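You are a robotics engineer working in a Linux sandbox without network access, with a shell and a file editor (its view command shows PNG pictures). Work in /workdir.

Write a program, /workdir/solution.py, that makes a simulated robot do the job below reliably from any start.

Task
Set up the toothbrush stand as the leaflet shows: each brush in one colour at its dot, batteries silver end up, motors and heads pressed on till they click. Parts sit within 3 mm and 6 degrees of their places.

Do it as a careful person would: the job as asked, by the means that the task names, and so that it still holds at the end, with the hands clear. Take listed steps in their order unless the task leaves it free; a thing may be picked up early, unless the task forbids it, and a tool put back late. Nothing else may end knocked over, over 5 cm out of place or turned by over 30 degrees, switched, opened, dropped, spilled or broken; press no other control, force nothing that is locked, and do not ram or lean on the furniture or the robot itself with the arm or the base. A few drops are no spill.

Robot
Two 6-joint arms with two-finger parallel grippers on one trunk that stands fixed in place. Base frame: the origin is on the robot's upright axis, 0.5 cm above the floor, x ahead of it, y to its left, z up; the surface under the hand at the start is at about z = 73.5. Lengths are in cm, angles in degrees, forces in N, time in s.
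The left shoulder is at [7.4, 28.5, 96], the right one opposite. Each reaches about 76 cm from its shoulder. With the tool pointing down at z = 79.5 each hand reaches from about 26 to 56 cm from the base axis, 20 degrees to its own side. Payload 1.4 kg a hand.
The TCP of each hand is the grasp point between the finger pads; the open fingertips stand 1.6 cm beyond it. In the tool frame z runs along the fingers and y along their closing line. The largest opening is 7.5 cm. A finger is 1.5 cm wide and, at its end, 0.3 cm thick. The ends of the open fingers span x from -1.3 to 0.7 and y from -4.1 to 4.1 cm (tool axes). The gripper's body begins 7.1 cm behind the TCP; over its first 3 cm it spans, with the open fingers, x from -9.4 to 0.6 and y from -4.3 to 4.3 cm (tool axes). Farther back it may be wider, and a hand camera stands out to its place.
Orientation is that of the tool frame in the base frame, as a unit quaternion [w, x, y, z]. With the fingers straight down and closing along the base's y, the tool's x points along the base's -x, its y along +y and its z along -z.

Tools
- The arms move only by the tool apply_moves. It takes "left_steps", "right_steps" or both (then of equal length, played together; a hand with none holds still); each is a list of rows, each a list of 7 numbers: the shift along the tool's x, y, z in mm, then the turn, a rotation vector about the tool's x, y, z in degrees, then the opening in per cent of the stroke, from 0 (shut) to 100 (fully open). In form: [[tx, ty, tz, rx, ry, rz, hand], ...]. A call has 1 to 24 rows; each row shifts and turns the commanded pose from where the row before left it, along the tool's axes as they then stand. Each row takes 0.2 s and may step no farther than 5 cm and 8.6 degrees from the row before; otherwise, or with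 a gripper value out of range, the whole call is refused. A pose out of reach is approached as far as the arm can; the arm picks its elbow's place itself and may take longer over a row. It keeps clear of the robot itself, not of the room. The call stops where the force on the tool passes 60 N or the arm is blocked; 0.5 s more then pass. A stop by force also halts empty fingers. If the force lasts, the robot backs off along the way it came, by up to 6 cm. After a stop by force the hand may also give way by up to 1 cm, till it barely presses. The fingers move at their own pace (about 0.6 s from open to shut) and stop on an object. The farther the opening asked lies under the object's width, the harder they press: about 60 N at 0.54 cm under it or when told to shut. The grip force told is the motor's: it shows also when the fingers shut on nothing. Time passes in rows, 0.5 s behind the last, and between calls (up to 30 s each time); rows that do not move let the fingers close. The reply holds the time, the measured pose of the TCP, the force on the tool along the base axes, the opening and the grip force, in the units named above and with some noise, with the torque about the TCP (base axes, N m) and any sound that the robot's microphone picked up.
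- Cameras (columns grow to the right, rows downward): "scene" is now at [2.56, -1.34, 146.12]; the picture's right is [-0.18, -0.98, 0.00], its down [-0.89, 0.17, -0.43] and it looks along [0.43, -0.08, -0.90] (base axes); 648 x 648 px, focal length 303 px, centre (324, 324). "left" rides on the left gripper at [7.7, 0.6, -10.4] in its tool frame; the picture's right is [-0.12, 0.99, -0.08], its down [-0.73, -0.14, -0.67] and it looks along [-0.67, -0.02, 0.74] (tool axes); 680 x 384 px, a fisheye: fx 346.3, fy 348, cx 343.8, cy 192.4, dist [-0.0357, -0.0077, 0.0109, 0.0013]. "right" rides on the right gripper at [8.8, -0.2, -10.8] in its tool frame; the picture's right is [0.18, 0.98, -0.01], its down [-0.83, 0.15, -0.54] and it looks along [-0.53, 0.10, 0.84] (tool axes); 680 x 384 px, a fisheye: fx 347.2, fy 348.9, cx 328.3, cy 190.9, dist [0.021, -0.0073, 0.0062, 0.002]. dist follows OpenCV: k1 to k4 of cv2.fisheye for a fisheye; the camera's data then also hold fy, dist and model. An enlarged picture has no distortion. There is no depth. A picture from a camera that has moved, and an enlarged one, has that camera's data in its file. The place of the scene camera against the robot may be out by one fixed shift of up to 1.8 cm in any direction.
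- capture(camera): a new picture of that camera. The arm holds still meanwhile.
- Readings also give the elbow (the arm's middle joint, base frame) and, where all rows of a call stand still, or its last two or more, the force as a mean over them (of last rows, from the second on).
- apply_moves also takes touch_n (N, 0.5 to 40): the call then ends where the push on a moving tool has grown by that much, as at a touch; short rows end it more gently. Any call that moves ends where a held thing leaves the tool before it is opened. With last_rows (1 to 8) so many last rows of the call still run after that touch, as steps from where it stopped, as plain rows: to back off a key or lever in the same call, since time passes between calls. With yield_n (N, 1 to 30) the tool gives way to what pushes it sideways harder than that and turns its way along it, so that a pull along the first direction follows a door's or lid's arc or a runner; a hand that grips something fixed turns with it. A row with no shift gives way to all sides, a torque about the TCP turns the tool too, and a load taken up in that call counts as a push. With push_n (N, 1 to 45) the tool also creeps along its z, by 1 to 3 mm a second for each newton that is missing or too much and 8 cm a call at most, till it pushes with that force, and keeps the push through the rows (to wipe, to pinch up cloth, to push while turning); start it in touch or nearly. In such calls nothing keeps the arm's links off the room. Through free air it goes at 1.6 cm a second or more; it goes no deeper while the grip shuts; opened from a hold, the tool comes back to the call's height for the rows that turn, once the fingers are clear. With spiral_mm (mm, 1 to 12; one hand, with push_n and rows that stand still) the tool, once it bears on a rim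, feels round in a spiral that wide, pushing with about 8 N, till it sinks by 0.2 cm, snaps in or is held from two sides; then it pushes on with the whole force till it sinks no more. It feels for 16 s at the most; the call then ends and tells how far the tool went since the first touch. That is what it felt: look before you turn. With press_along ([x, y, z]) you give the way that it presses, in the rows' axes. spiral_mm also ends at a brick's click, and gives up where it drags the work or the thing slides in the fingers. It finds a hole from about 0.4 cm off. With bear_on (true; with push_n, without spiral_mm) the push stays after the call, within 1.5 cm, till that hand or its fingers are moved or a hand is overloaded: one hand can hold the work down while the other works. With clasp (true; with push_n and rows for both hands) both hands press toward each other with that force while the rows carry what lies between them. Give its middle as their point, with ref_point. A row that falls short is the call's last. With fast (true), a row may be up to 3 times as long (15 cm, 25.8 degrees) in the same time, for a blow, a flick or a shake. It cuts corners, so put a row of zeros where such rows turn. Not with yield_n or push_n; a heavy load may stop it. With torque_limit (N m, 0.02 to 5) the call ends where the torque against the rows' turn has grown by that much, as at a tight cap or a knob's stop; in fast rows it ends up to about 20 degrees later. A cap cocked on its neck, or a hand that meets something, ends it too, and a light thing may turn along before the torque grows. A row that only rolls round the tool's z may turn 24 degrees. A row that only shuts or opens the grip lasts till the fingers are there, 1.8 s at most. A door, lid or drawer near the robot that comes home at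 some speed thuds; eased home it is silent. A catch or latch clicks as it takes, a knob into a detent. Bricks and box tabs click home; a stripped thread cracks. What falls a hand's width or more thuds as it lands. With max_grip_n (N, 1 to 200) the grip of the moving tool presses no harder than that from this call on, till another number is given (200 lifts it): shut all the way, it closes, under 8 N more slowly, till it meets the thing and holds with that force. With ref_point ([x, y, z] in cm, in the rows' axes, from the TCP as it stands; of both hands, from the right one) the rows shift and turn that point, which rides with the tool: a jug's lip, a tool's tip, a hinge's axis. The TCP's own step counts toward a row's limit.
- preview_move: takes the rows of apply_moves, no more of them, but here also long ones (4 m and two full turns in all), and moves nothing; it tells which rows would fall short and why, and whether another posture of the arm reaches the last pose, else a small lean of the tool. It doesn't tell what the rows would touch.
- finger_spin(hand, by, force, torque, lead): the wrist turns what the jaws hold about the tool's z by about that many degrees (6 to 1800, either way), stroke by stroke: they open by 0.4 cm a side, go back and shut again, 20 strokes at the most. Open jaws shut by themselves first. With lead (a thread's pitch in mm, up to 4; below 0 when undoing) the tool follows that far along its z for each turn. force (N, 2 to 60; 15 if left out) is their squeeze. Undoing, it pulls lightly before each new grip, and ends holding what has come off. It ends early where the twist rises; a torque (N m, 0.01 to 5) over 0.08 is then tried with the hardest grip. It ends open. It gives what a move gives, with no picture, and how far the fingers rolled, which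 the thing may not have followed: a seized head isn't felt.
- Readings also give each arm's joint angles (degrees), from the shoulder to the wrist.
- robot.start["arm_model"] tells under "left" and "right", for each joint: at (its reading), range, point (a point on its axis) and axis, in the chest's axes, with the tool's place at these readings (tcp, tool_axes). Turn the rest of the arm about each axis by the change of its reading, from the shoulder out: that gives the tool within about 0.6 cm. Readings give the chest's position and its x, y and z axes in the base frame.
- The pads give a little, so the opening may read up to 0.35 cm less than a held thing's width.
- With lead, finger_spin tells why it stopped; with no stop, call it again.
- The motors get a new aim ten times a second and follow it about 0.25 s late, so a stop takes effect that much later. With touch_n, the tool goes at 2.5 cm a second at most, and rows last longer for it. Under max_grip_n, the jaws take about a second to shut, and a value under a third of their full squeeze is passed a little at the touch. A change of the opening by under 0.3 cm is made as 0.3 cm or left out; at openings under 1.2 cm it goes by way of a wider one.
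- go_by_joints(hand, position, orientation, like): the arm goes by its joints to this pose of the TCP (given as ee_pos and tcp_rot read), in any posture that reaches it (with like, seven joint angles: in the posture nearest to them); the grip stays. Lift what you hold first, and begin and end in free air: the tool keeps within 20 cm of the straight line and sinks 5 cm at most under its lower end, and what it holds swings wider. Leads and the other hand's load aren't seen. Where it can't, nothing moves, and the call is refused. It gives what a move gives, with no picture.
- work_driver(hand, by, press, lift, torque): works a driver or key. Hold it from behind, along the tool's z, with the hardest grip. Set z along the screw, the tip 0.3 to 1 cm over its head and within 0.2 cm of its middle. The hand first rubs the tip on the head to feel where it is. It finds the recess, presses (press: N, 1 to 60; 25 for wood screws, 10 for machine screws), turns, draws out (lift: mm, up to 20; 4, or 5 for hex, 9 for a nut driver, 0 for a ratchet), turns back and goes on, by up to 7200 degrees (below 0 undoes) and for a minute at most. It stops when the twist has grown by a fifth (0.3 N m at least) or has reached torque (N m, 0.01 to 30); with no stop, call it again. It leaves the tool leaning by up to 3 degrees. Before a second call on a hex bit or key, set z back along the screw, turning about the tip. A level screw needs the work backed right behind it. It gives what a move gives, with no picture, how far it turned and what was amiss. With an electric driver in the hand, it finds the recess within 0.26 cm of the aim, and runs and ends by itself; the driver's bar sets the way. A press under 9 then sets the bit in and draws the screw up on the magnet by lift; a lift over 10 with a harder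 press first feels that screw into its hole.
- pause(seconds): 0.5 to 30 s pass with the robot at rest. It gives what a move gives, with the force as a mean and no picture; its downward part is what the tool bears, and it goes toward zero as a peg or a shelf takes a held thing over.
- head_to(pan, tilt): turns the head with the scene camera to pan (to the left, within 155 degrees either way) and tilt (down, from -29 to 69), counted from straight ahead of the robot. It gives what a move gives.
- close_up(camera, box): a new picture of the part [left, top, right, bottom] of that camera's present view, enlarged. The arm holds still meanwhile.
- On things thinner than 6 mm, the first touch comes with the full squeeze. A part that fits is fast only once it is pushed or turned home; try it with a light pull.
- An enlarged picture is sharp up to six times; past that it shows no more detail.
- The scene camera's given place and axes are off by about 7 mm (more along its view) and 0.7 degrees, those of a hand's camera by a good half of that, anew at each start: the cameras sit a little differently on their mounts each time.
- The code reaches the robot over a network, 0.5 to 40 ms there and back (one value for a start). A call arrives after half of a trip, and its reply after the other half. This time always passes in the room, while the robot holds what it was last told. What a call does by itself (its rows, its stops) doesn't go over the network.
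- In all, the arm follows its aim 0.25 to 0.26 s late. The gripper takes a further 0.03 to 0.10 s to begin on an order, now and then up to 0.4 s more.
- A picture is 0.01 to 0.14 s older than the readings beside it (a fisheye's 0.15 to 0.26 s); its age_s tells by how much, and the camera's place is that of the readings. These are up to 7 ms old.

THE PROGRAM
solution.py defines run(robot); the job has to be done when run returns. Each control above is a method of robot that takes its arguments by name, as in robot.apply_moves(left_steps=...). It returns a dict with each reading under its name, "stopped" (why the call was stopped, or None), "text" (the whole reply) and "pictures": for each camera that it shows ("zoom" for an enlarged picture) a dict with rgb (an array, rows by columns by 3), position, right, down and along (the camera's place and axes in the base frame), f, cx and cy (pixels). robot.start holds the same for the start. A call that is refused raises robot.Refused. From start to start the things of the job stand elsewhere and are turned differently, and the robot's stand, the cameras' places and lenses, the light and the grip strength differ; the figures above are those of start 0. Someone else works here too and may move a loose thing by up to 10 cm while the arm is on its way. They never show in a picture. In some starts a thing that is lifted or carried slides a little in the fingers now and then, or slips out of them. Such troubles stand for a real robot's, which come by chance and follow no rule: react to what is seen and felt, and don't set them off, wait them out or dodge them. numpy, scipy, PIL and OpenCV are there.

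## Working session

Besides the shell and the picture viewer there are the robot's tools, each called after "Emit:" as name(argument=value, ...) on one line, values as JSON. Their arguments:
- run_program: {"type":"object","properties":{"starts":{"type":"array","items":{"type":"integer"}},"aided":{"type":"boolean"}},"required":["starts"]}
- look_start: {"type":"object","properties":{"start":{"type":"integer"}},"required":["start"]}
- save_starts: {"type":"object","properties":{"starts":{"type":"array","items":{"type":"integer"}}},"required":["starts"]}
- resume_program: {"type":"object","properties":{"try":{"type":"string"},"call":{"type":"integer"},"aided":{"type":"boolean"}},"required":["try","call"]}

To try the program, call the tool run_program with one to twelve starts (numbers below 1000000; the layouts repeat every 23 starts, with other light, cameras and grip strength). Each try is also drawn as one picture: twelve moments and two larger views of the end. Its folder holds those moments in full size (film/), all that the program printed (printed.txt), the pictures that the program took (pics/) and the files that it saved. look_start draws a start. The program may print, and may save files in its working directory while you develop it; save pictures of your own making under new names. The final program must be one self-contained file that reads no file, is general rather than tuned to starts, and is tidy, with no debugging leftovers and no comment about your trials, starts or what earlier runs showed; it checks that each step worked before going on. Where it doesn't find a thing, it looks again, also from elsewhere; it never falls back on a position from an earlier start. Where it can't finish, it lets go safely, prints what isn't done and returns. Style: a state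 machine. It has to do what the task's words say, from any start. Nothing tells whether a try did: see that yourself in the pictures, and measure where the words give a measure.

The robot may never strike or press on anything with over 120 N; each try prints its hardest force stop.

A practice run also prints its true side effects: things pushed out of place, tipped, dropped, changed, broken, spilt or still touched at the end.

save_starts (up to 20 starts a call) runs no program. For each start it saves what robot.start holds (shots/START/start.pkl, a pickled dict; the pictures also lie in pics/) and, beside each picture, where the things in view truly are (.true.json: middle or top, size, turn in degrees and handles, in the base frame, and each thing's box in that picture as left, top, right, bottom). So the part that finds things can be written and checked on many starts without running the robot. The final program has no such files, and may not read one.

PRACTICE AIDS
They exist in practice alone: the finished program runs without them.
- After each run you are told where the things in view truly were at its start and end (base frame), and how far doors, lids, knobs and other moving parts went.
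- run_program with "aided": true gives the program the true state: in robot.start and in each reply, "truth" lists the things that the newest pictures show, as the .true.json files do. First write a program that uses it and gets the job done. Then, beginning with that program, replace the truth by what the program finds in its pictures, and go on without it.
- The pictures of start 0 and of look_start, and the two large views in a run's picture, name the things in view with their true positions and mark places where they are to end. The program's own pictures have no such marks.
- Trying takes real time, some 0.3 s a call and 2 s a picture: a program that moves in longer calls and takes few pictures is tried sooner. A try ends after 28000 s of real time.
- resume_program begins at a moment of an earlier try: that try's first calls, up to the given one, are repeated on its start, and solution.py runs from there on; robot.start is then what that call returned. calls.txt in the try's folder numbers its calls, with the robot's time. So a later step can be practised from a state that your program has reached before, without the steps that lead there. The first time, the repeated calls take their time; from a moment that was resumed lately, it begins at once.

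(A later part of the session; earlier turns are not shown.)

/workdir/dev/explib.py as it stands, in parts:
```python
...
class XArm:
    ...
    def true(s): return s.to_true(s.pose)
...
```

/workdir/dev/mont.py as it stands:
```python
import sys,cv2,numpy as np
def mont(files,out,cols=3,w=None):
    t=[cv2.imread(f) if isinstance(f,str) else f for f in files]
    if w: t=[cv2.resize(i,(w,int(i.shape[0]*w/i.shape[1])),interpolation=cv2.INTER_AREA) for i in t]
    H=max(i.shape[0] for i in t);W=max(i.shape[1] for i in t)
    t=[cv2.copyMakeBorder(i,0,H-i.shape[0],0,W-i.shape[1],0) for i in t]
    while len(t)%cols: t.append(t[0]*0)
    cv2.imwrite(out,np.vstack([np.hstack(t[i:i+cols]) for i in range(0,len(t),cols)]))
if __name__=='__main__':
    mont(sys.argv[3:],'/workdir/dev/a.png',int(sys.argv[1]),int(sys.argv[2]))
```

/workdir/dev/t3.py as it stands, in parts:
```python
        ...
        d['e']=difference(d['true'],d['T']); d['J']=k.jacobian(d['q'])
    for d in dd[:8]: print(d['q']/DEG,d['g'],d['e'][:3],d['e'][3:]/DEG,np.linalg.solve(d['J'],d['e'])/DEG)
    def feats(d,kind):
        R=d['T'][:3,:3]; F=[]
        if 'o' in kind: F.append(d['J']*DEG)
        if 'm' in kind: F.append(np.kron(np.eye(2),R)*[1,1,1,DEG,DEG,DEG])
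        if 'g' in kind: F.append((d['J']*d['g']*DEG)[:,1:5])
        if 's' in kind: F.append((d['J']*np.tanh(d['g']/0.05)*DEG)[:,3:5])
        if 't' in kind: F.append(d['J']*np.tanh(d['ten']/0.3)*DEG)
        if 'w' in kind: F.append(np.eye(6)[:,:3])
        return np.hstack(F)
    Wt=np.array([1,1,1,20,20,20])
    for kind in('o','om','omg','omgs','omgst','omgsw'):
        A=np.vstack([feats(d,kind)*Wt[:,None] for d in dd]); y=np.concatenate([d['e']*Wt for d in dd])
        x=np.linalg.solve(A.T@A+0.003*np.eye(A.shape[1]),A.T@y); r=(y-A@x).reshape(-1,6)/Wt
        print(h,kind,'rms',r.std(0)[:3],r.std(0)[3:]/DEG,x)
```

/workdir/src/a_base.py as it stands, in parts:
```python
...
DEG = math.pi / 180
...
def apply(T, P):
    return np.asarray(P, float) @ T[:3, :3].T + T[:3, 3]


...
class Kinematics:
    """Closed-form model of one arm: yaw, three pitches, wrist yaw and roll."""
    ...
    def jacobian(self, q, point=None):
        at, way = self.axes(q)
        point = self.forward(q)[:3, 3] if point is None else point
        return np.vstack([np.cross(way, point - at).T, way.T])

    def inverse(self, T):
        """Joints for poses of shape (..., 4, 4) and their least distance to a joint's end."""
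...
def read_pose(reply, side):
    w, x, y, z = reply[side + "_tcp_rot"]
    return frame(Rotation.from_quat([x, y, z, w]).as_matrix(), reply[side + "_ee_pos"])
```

View /workdir/dev/a.png

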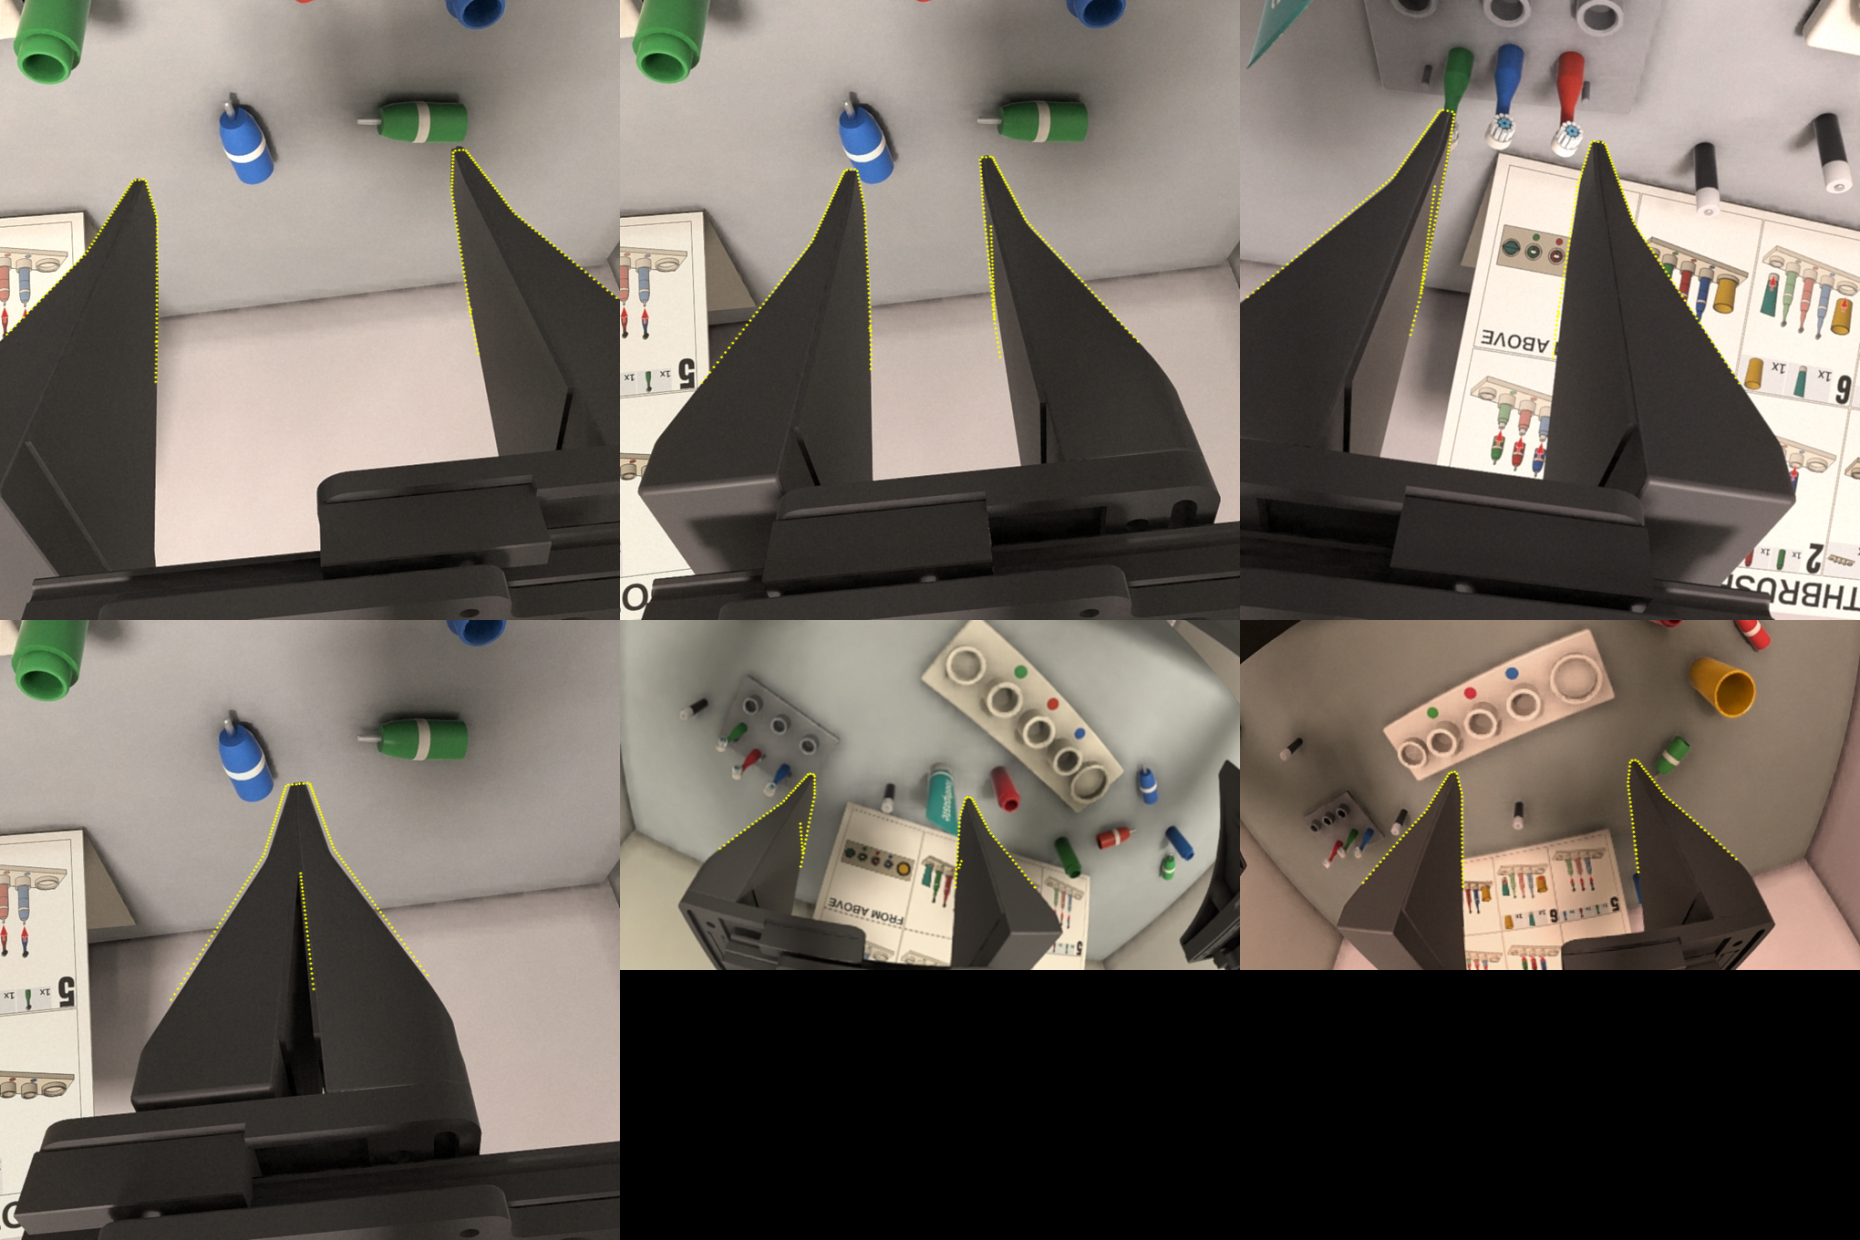

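```bash
cd /workdir
cat > dev/t8.py <<'EOF'
exec(open('/workdir/dev/common.py').read())
st=pickle.load(open('shots/6/start.pkl','rb'))
for h in('left','right'):
    k=Kinematics(st['arm_model'][h],np.array(st['chest position'])); X=[];Y=[]
    if h=='left': print(k.low/DEG,k.high/DEG,k.bend/DEG)
    for run in('007','008','009'):
        for e in pickle.load(open(f'runs/{run}_start6/log.pkl','rb')):
            if e.get('side')==h and h+'_ee_pos' in e['r']:
                r=e['r']; T=read_pose(r,h); q=k.inverse(T)[0]; d=k.inverse(e['aim'])[0]-q
                w=np.r_[np.array(r.get(h+'_mean force',r[h+'_wrist_force']))/100,r[h+'_wrist_torque']]
                X.append(d); Y.append(-k.jacobian(q).T@w)
    X,Y=np.array(X),np.array(Y); ok=np.abs(X).max(1)<.2; X,Y=X[ok],Y[ok]
    for j in range(6):
        c=np.polyfit(X[:,j],Y[:,j],1); print(h,j,len(X),c,'res %.3f'%np.std(Y[:,j]-np.polyval(c,X[:,j])),'sd %.2f deg'%(X[:,j].std()/DEG))
for s in range(23):
    T={}
    for c in('scene','left','right'):
        for t in json.load(open(f'shots/{s}/pics/000_{c}.true.json'))['things']: T[t['name']]=t
    names=[n for n in T if not any(w in n for w in('brush h','brush m','battery','beaker','tube'))]
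    print(s,' | '.join('%s %s %d'%(n[:9],[round(x) for x in T[n]['centre'][:2]],T[n]['yaw'])+(str(T[n]['size']) if 'leaf' in n else '') for n in sorted(names) if 'centre' in T[n]))
EOF
python3 dev/t8.py
```

```text
[-173.    -88.     13.78  -88.    -88.   -118.  ] [148. 118. 175.  88.  88. 118.] 13.77871344664459
left 0 221 [12.13  0.01] res 0.279 sd 0.61 deg
left 1 221 [20.94  0.04] res 1.037 sd 1.40 deg
left 2 221 [35.62  0.09] res 1.085 sd 0.98 deg
left 3 221 [-7.38 -0.03] res 0.949 sd 1.48 deg
left 4 221 [-0.69 -0.02] res 0.117 sd 1.01 deg
left 5 221 [0.31 0.02] res 0.111 sd 1.94 deg
right 0 74 [23.75 -0.01] res 0.382 sd 0.46 deg
right 1 74 [-21.52  -0.16] res 0.621 sd 1.32 deg
right 2 74 [51.95  0.51] res 1.369 sd 1.17 deg
right 3 74 [-25.28   0.25] res 1.271 sd 1.41 deg
right 4 74 [2.01 0.01] res 0.127 sd 0.81 deg
right 5 74 [ 3.64 -0.04] res 0.206 sd 1.17 deg
0 spares ho [42, -39] -120 | toothbrus [35, -6] -118
1 spares ho [54, -20] -74 | toothbrus [47, 2] -73
2 spares ho [52, -30] -83 | toothbrus [39, 5] 108
3 toothbrus [43, 8] 98
4 spares ho [46, -16] -71 | toothbrus [31, 13] -99
5 toothbrus [37, 15] -79
6 spares ho [54, -30] -84 | toothbrus [45, 1] -89
7 toothbrus [61, 16] -84[43.5, 19.9, 27.5] | toothbrus [30, 5] -85Traceback (most recent call last):
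  File "/workdir/dev/t8.py", line 20, in <module>
    print(s,' | '.join('%s %s %d'%(n[:9],[round(x) for x in T[n]['centre'][:2]],T[n]['yaw'])+(str(T[n]['size']) if 'leaf' in n else '') for n in sorted(names) if 'centre' in T[n]))
            ~~~~~~~~~~^^^^^^^^^^^^^^^^^^^^^^^^^^^^^^^^^^^^^^^^^^^^^^^^^^^^^^^^^^^^^^^^^^^^^^^^^^^^^^^^^^^^^^^^^^^^^^^^^^^^^^^^^^^^^^^^^^^^^^^^^^^^^^^^^^^^^^^^^^^^^^^^^^^^^^^^^^^^^
  File "/workdir/dev/t8.py", line 20, in <genexpr>
    print(s,' | '.join('%s %s %d'%(n[:9],[round(x) for x in T[n]['centre'][:2]],T[n]['yaw'])+(str(T[n]['size']) if 'leaf' in n else '') for n in sorted(names) if 'centre' in T[n]))
                                                                                ~~~~^^^^^^^
KeyError: 'yaw'
```

```bash
cd /workdir && cat > dev/t8.py <<'EOF'
exec(open('/workdir/dev/common.py').read())
seen=set()
for s in sorted(int(os.path.basename(d)) for d in glob.glob('shots/*')):
    T={}
    for c in('scene','left','right'):
        for t in json.load(open(f'shots/{s}/pics/000_{c}.true.json'))['things']: T[t['name']]=t
    seen|=set(T)
    print(s,' | '.join('%s %s %d'%(n[-7:],[round(x,1) for x in T[n]['centre'][:2]],T[n]['yaw'])+(str(T[n]['size']) if 'spares' not in n else '') for n in sorted(T) if 'yaw' in T[n] and (n.startswith('toothbrush') or 'spares' in n)))
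print(seen)
st=pickle.load(open('shots/6/start.pkl','rb')); h='left'
k=Kinematics(st['arm_model'][h],np.array(st['chest position']))
for e in pickle.load(open(f'runs/009_start6/log.pkl','rb')):
    if e.get('side')==h and h+'_ee_pos' in e['r']:
        r=e['r']; T=read_pose(r,h); q=k.inverse(T)[0]; d=k.inverse(e['aim'])[0]-q; F=np.array(r.get(h+'_mean force',r[h+'_wrist_force']))
        if F[2]>12: print(F,r[h+'_wrist_torque'],(d/DEG)[1:4],(-k.jacobian(q,apply(T,[0,0,1.6]))[:3].T@F/100)[1:4])
EOF
python3 dev/t8.py; python3 dev/mont.py 3 620 shots/{1,4,11,17,20,22}/pics/000_scene.png
```

```text
0  holder [42.3, -39.0] -120 | h stand [34.9, -6.0] -118[29.8, 9.4, 4.2]
1  holder [54.0, -20.5] -74 | h stand [46.9, 2.2] -73[28.6, 9.0, 4.0]
2  holder [51.8, -29.9] -83 | h stand [38.7, 4.9] 108[28.6, 9.1, 4.0]
3 h stand [43.1, 7.9] 98[29.4, 9.3, 4.1]
4  holder [46.1, -16.4] -71 | h stand [31.2, 13.1] -99[28.3, 9.0, 4.0]
5 h stand [37.4, 15.4] -79[27.9, 8.8, 3.9]
6  holder [53.7, -29.8] -84 | h stand [44.9, 0.6] -89[30.9, 9.8, 4.3]
7 leaflet [61.3, 16.0] -84[43.5, 19.9, 27.5] | h stand [30.5, 5.4] -85[28.5, 9.0, 4.0]
8 h stand [38.4, -2.0] -90[28.4, 9.0, 4.0]
9  holder [35.0, -41.1] -132 | h stand [31.2, 4.9] -102[28.2, 8.9, 3.9]
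10 leaflet [71.0, 10.1] -88[45.4, 20.8, 28.7] | h stand [39.2, 10.1] -85[28.3, 9.0, 4.0]
11  holder [43.6, -49.8] -117 | h stand [41.1, -8.2] -20[28.0, 8.9, 3.9]
12  holder [54.8, -9.2] -68 | h stand [35.5, 21.0] -67[29.3, 9.3, 4.1]
13  holder [58.9, -23.1] -101 | h stand [45.5, 4.6] -80[29.5, 9.4, 4.1]
14 leaflet [73.4, 19.3] -75[41.4, 19.0, 26.1] | h stand [40.8, 16.8] -95[28.9, 9.2, 4.1]
15  holder [53.4, -28.3] -81 | h stand [44.7, 0.4] -100[27.8, 8.8, 3.9]
16  holder [52.9, -37.4] -95 | h stand [45.5, -6.0] -125[28.9, 9.2, 4.1]
17  holder [50.7, -47.9] -89 | h stand [46.9, -22.0] -100[28.4, 9.0, 4.0]
18  holder [43.9, -31.5] -92 | h stand [36.2, 1.5] -101[29.4, 9.3, 4.1]
19  holder [53.0, -34.5] -81 | h stand [34.7, -7.1] -79[29.6, 9.4, 4.1]
20  holder [52.3, -34.0] -90 | h stand [37.9, -3.6] 69[27.7, 8.8, 3.9]
21  holder [47.8, -30.1] -97 | h stand [37.9, -6.5] -93[28.4, 9.0, 4.0]
22 h stand [35.5, 20.4] -37[28.7, 9.1, 4.0]
23  holder [42.3, -39.0] -120 | h stand [34.9, -5.9] -118[29.8, 9.4, 4.2]
25  holder [51.8, -29.9] -83 | h stand [38.7, 4.9] 108[28.6, 9.1, 4.0]
29  holder [53.7, -29.8] -84 | h stand [44.9, 0.6] -89[30.9, 9.8, 4.3]
33 leaflet [71.0, 10.1] -88[45.4, 20.8, 28.7] | h stand [39.2, 10.1] -85[28.3, 9.0, 4.0]
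48  holder [51.8, -29.9] -83 | h stand [38.7, 4.9] 108[28.6, 9.1, 4.0]
1000  holder [43.6, -49.8] -117 | h stand [41.1, -8.2] -20[28.0, 8.9, 3.9]
5003  holder [54.8, -9.2] -68 | h stand [35.5, 21.0] -67[29.3, 9.3, 4.1]
{'bathroom door lever', 'battery', 'spares holder', 'teal toothpaste tube', 'yellow rinsing beaker', 'green brush motor', 'toothbrush leaflet', 'toothbrush stand', 'red brush handle', 'green brush handle', 'red brush motor', 'blue brush head', 'red brush head', 'green brush head', 'blue brush motor', 'blue brush handle'}
[-2.8  -0.59 12.13] [0.09, 0.11, 0.03] [ 3.24  1.29 -3.45] [ 3.34  1.01 -0.58]
[-4.53  0.03 17.59] [0.12, 0.13, 0.11] [ 4.26  1.29 -4.45] [ 4.69  1.16 -1.01]
[-5.86  0.56 22.61] [0.15, 0.11, 0.11] [ 5.2   1.46 -5.67] [ 6.    1.41 -1.35]
[-8.48 -0.23 19.51] [0.08, 0.18, 0.11] [ 3.99  0.52 -3.47] [4.64 0.55 0.32]
[-13.21   1.04  28.93] [0.13, 0.19, 0.15] [ 5.47  0.35 -4.65] [6.65 0.33 0.26]
[-3.87  2.22 14.45] [0.14, 0.08, 0.03] [ 3.6   0.58 -2.87] [ 3.65  0.85 -0.53]
[-5.95  3.04 21.34] [0.24, 0.13, -0.08] [ 4.73  0.52 -3.97] [ 5.34  1.15 -0.83]
[-9.6   4.34 27.84] [0.26, 0.01, -0.07] [ 5.69  0.81 -5.5 ] [ 6.54  0.62 -1.58]
```

View /workdir/dev/a.png

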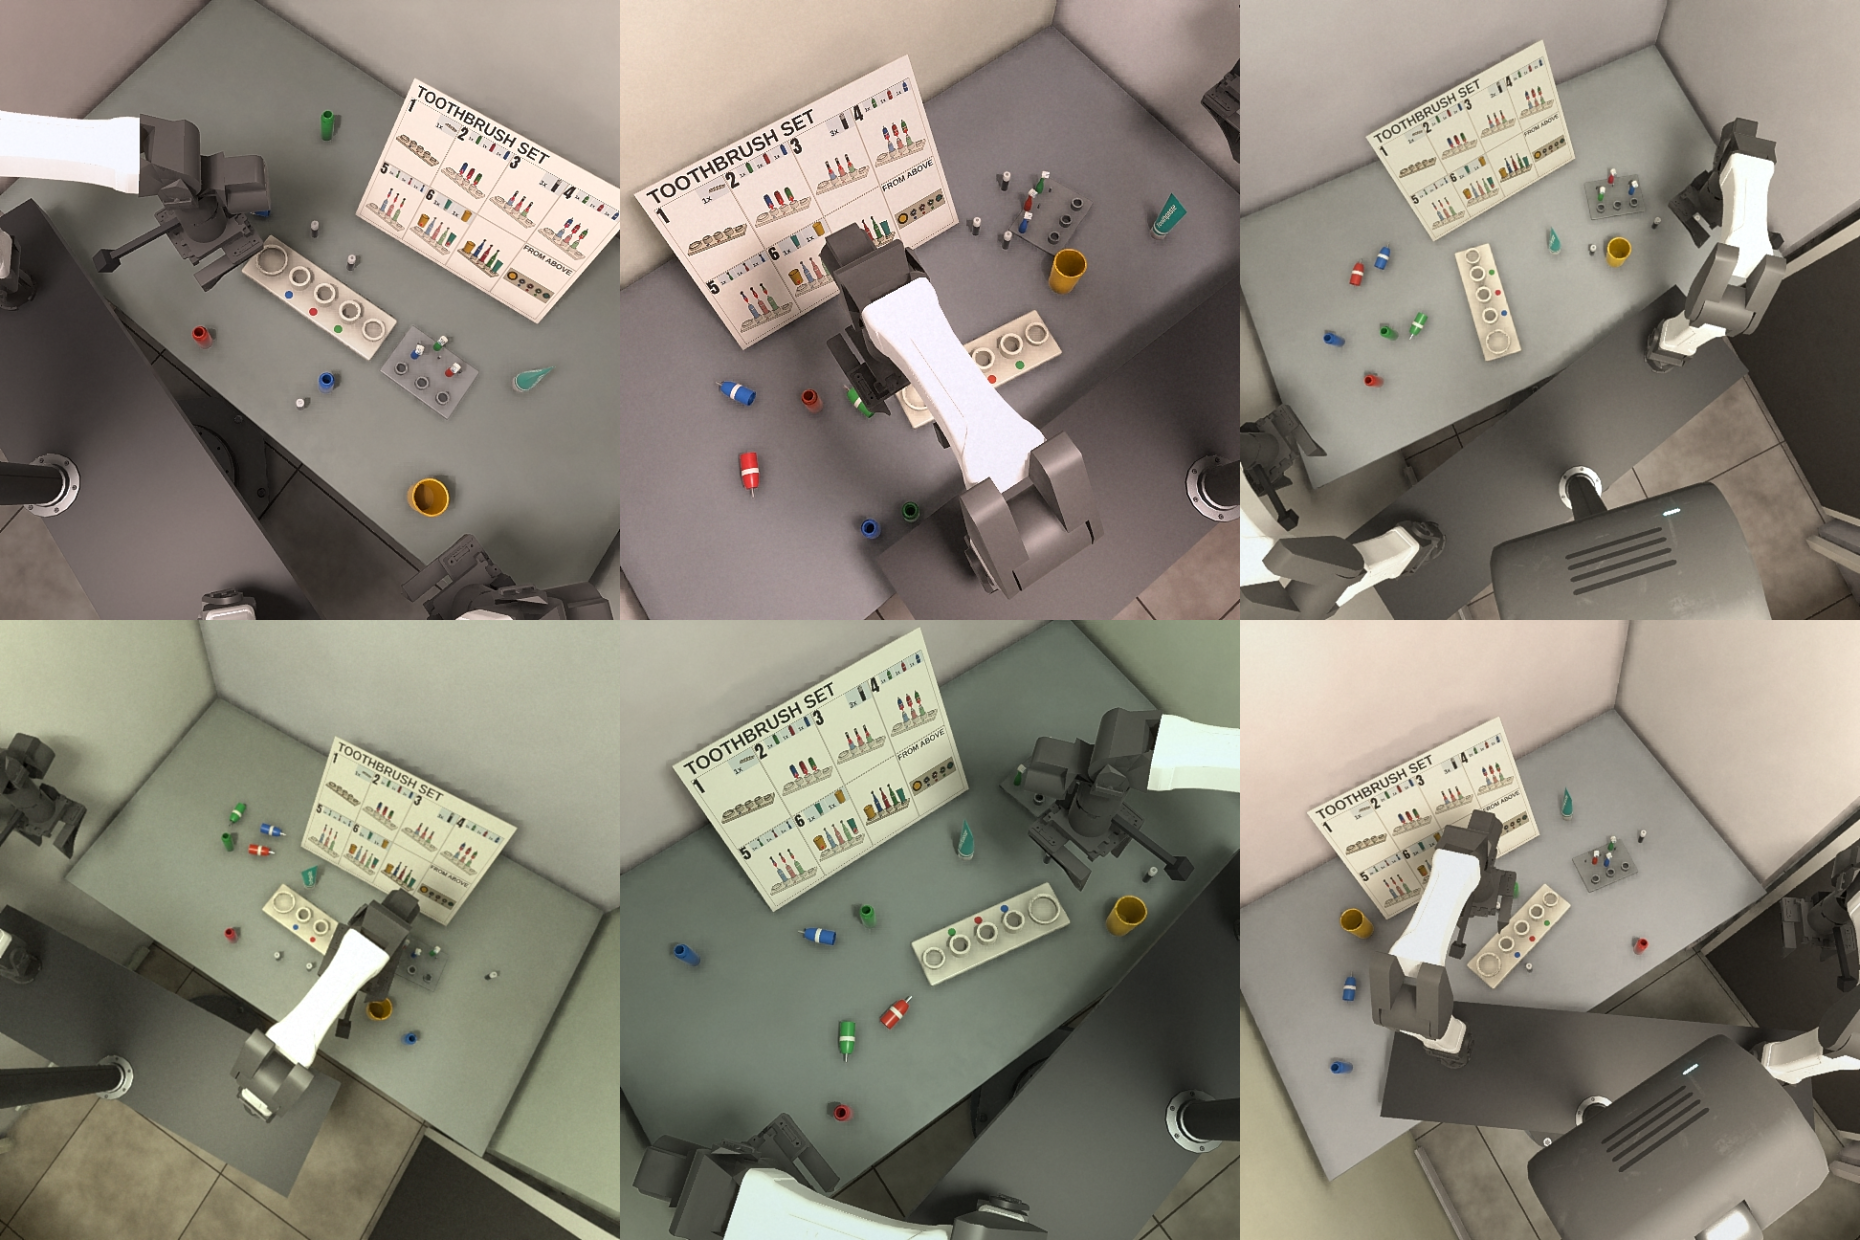

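```bash
cd /workdir
python3 - <<'EOF'
s=open('/workdir/dev/t3.py').read()
s=s.replace("    for d in dd[:8]: print","    for d in dd[:0]: print")
s=s.replace("        if 'w' in kind:","        tau=d['g']+np.array([80,80,80,10,10,10])*d['ten']*DEG\n        if 'G' in kind: F.append(d['J']*tau*DEG)\n        if 'u' in kind: F.append((d['J']*np.tanh(tau/[.3,.3,.3,.05,.05,.05])*DEG)[:,[0,3,4,5]])\n        if 'v' in kind: F.append((d['J']*np.tanh(tau/[1,1,1,.2,.2,.2])*DEG)[:,[0,3,4,5]])\n        if 'w' in kind:")
s=s.replace("for kind in('o','om','omg','omgs','omgst','omgsw')","for kind in('omg','omgs','omgst','omG','omGu','omGv','omgv')").replace(",r.std(0)[3:]/DEG,x)",",r.std(0)[3:]/DEG,x[12:])")
exec(s)
EOF
```

```text
left omg rms [0.08 0.11 0.12] [0.31 0.4  0.2 ] [0.   0.19 1.45 1.21]
left omgs rms [0.09 0.1  0.13] [0.3  0.39 0.2 ] [-0.    0.22  0.8   1.22  0.21  0.  ]
left omgst rms [0.07 0.07 0.1 ] [0.31 0.35 0.12] [ 0.04  0.6   0.58  0.73  0.17  0.04 -0.18 -0.1   0.04 -0.03 -0.1  -0.11]
left omG rms [0.07 0.06 0.11] [0.29 0.46 0.11] [-0.25 -0.02  0.07  0.75 -0.45 -0.72]
left omGu rms [0.06 0.07 0.11] [0.29 0.46 0.1 ] [-0.13 -0.02  0.07  0.48 -0.21  1.   -0.07  0.09 -0.04 -0.27]
left omGv rms [0.07 0.07 0.11] [0.29 0.46 0.11] [-0.06 -0.02  0.07  0.37  0.06  0.73 -0.22  0.14 -0.15 -0.37]
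left omgv rms [0.07 0.07 0.13] [0.32 0.37 0.11] [ 0.    0.36  1.58  1.55 -0.31 -0.14 -0.21 -0.16]
right omg rms [0.11 0.09 0.12] [0.26 0.4  0.2 ] [0.03 0.64 0.31 2.89]
right omgs rms [0.1  0.09 0.12] [0.25 0.39 0.2 ] [ 0.02  0.64 -0.07  1.09  0.07  0.3 ]
right omgst rms [0.08 0.07 0.09] [0.24 0.36 0.1 ] [ 0.09  0.57 -0.25  1.71  0.1   0.2  -0.17 -0.13 -0.05 -0.04 -0.09 -0.07]
right omG rms [0.11 0.08 0.11] [0.19 0.48 0.09] [-0.25 -0.03 -0.01  0.17 -0.43 -0.47]
right omGu rms [0.11 0.08 0.11] [0.21 0.43 0.09] [-0.27 -0.03 -0.01  0.15  2.42 -0.58  0.01  0.   -0.46  0.02]
right omGv rms [0.11 0.08 0.11] [0.19 0.45 0.09] [-0.27 -0.03 -0.01  0.26  2.84 -0.38  0.02 -0.03 -0.89 -0.02]
right omgv rms [0.09 0.07 0.12] [0.24 0.38 0.1 ] [ 0.02  0.63  0.32  3.15 -0.3  -0.05 -0.23 -0.11]
```

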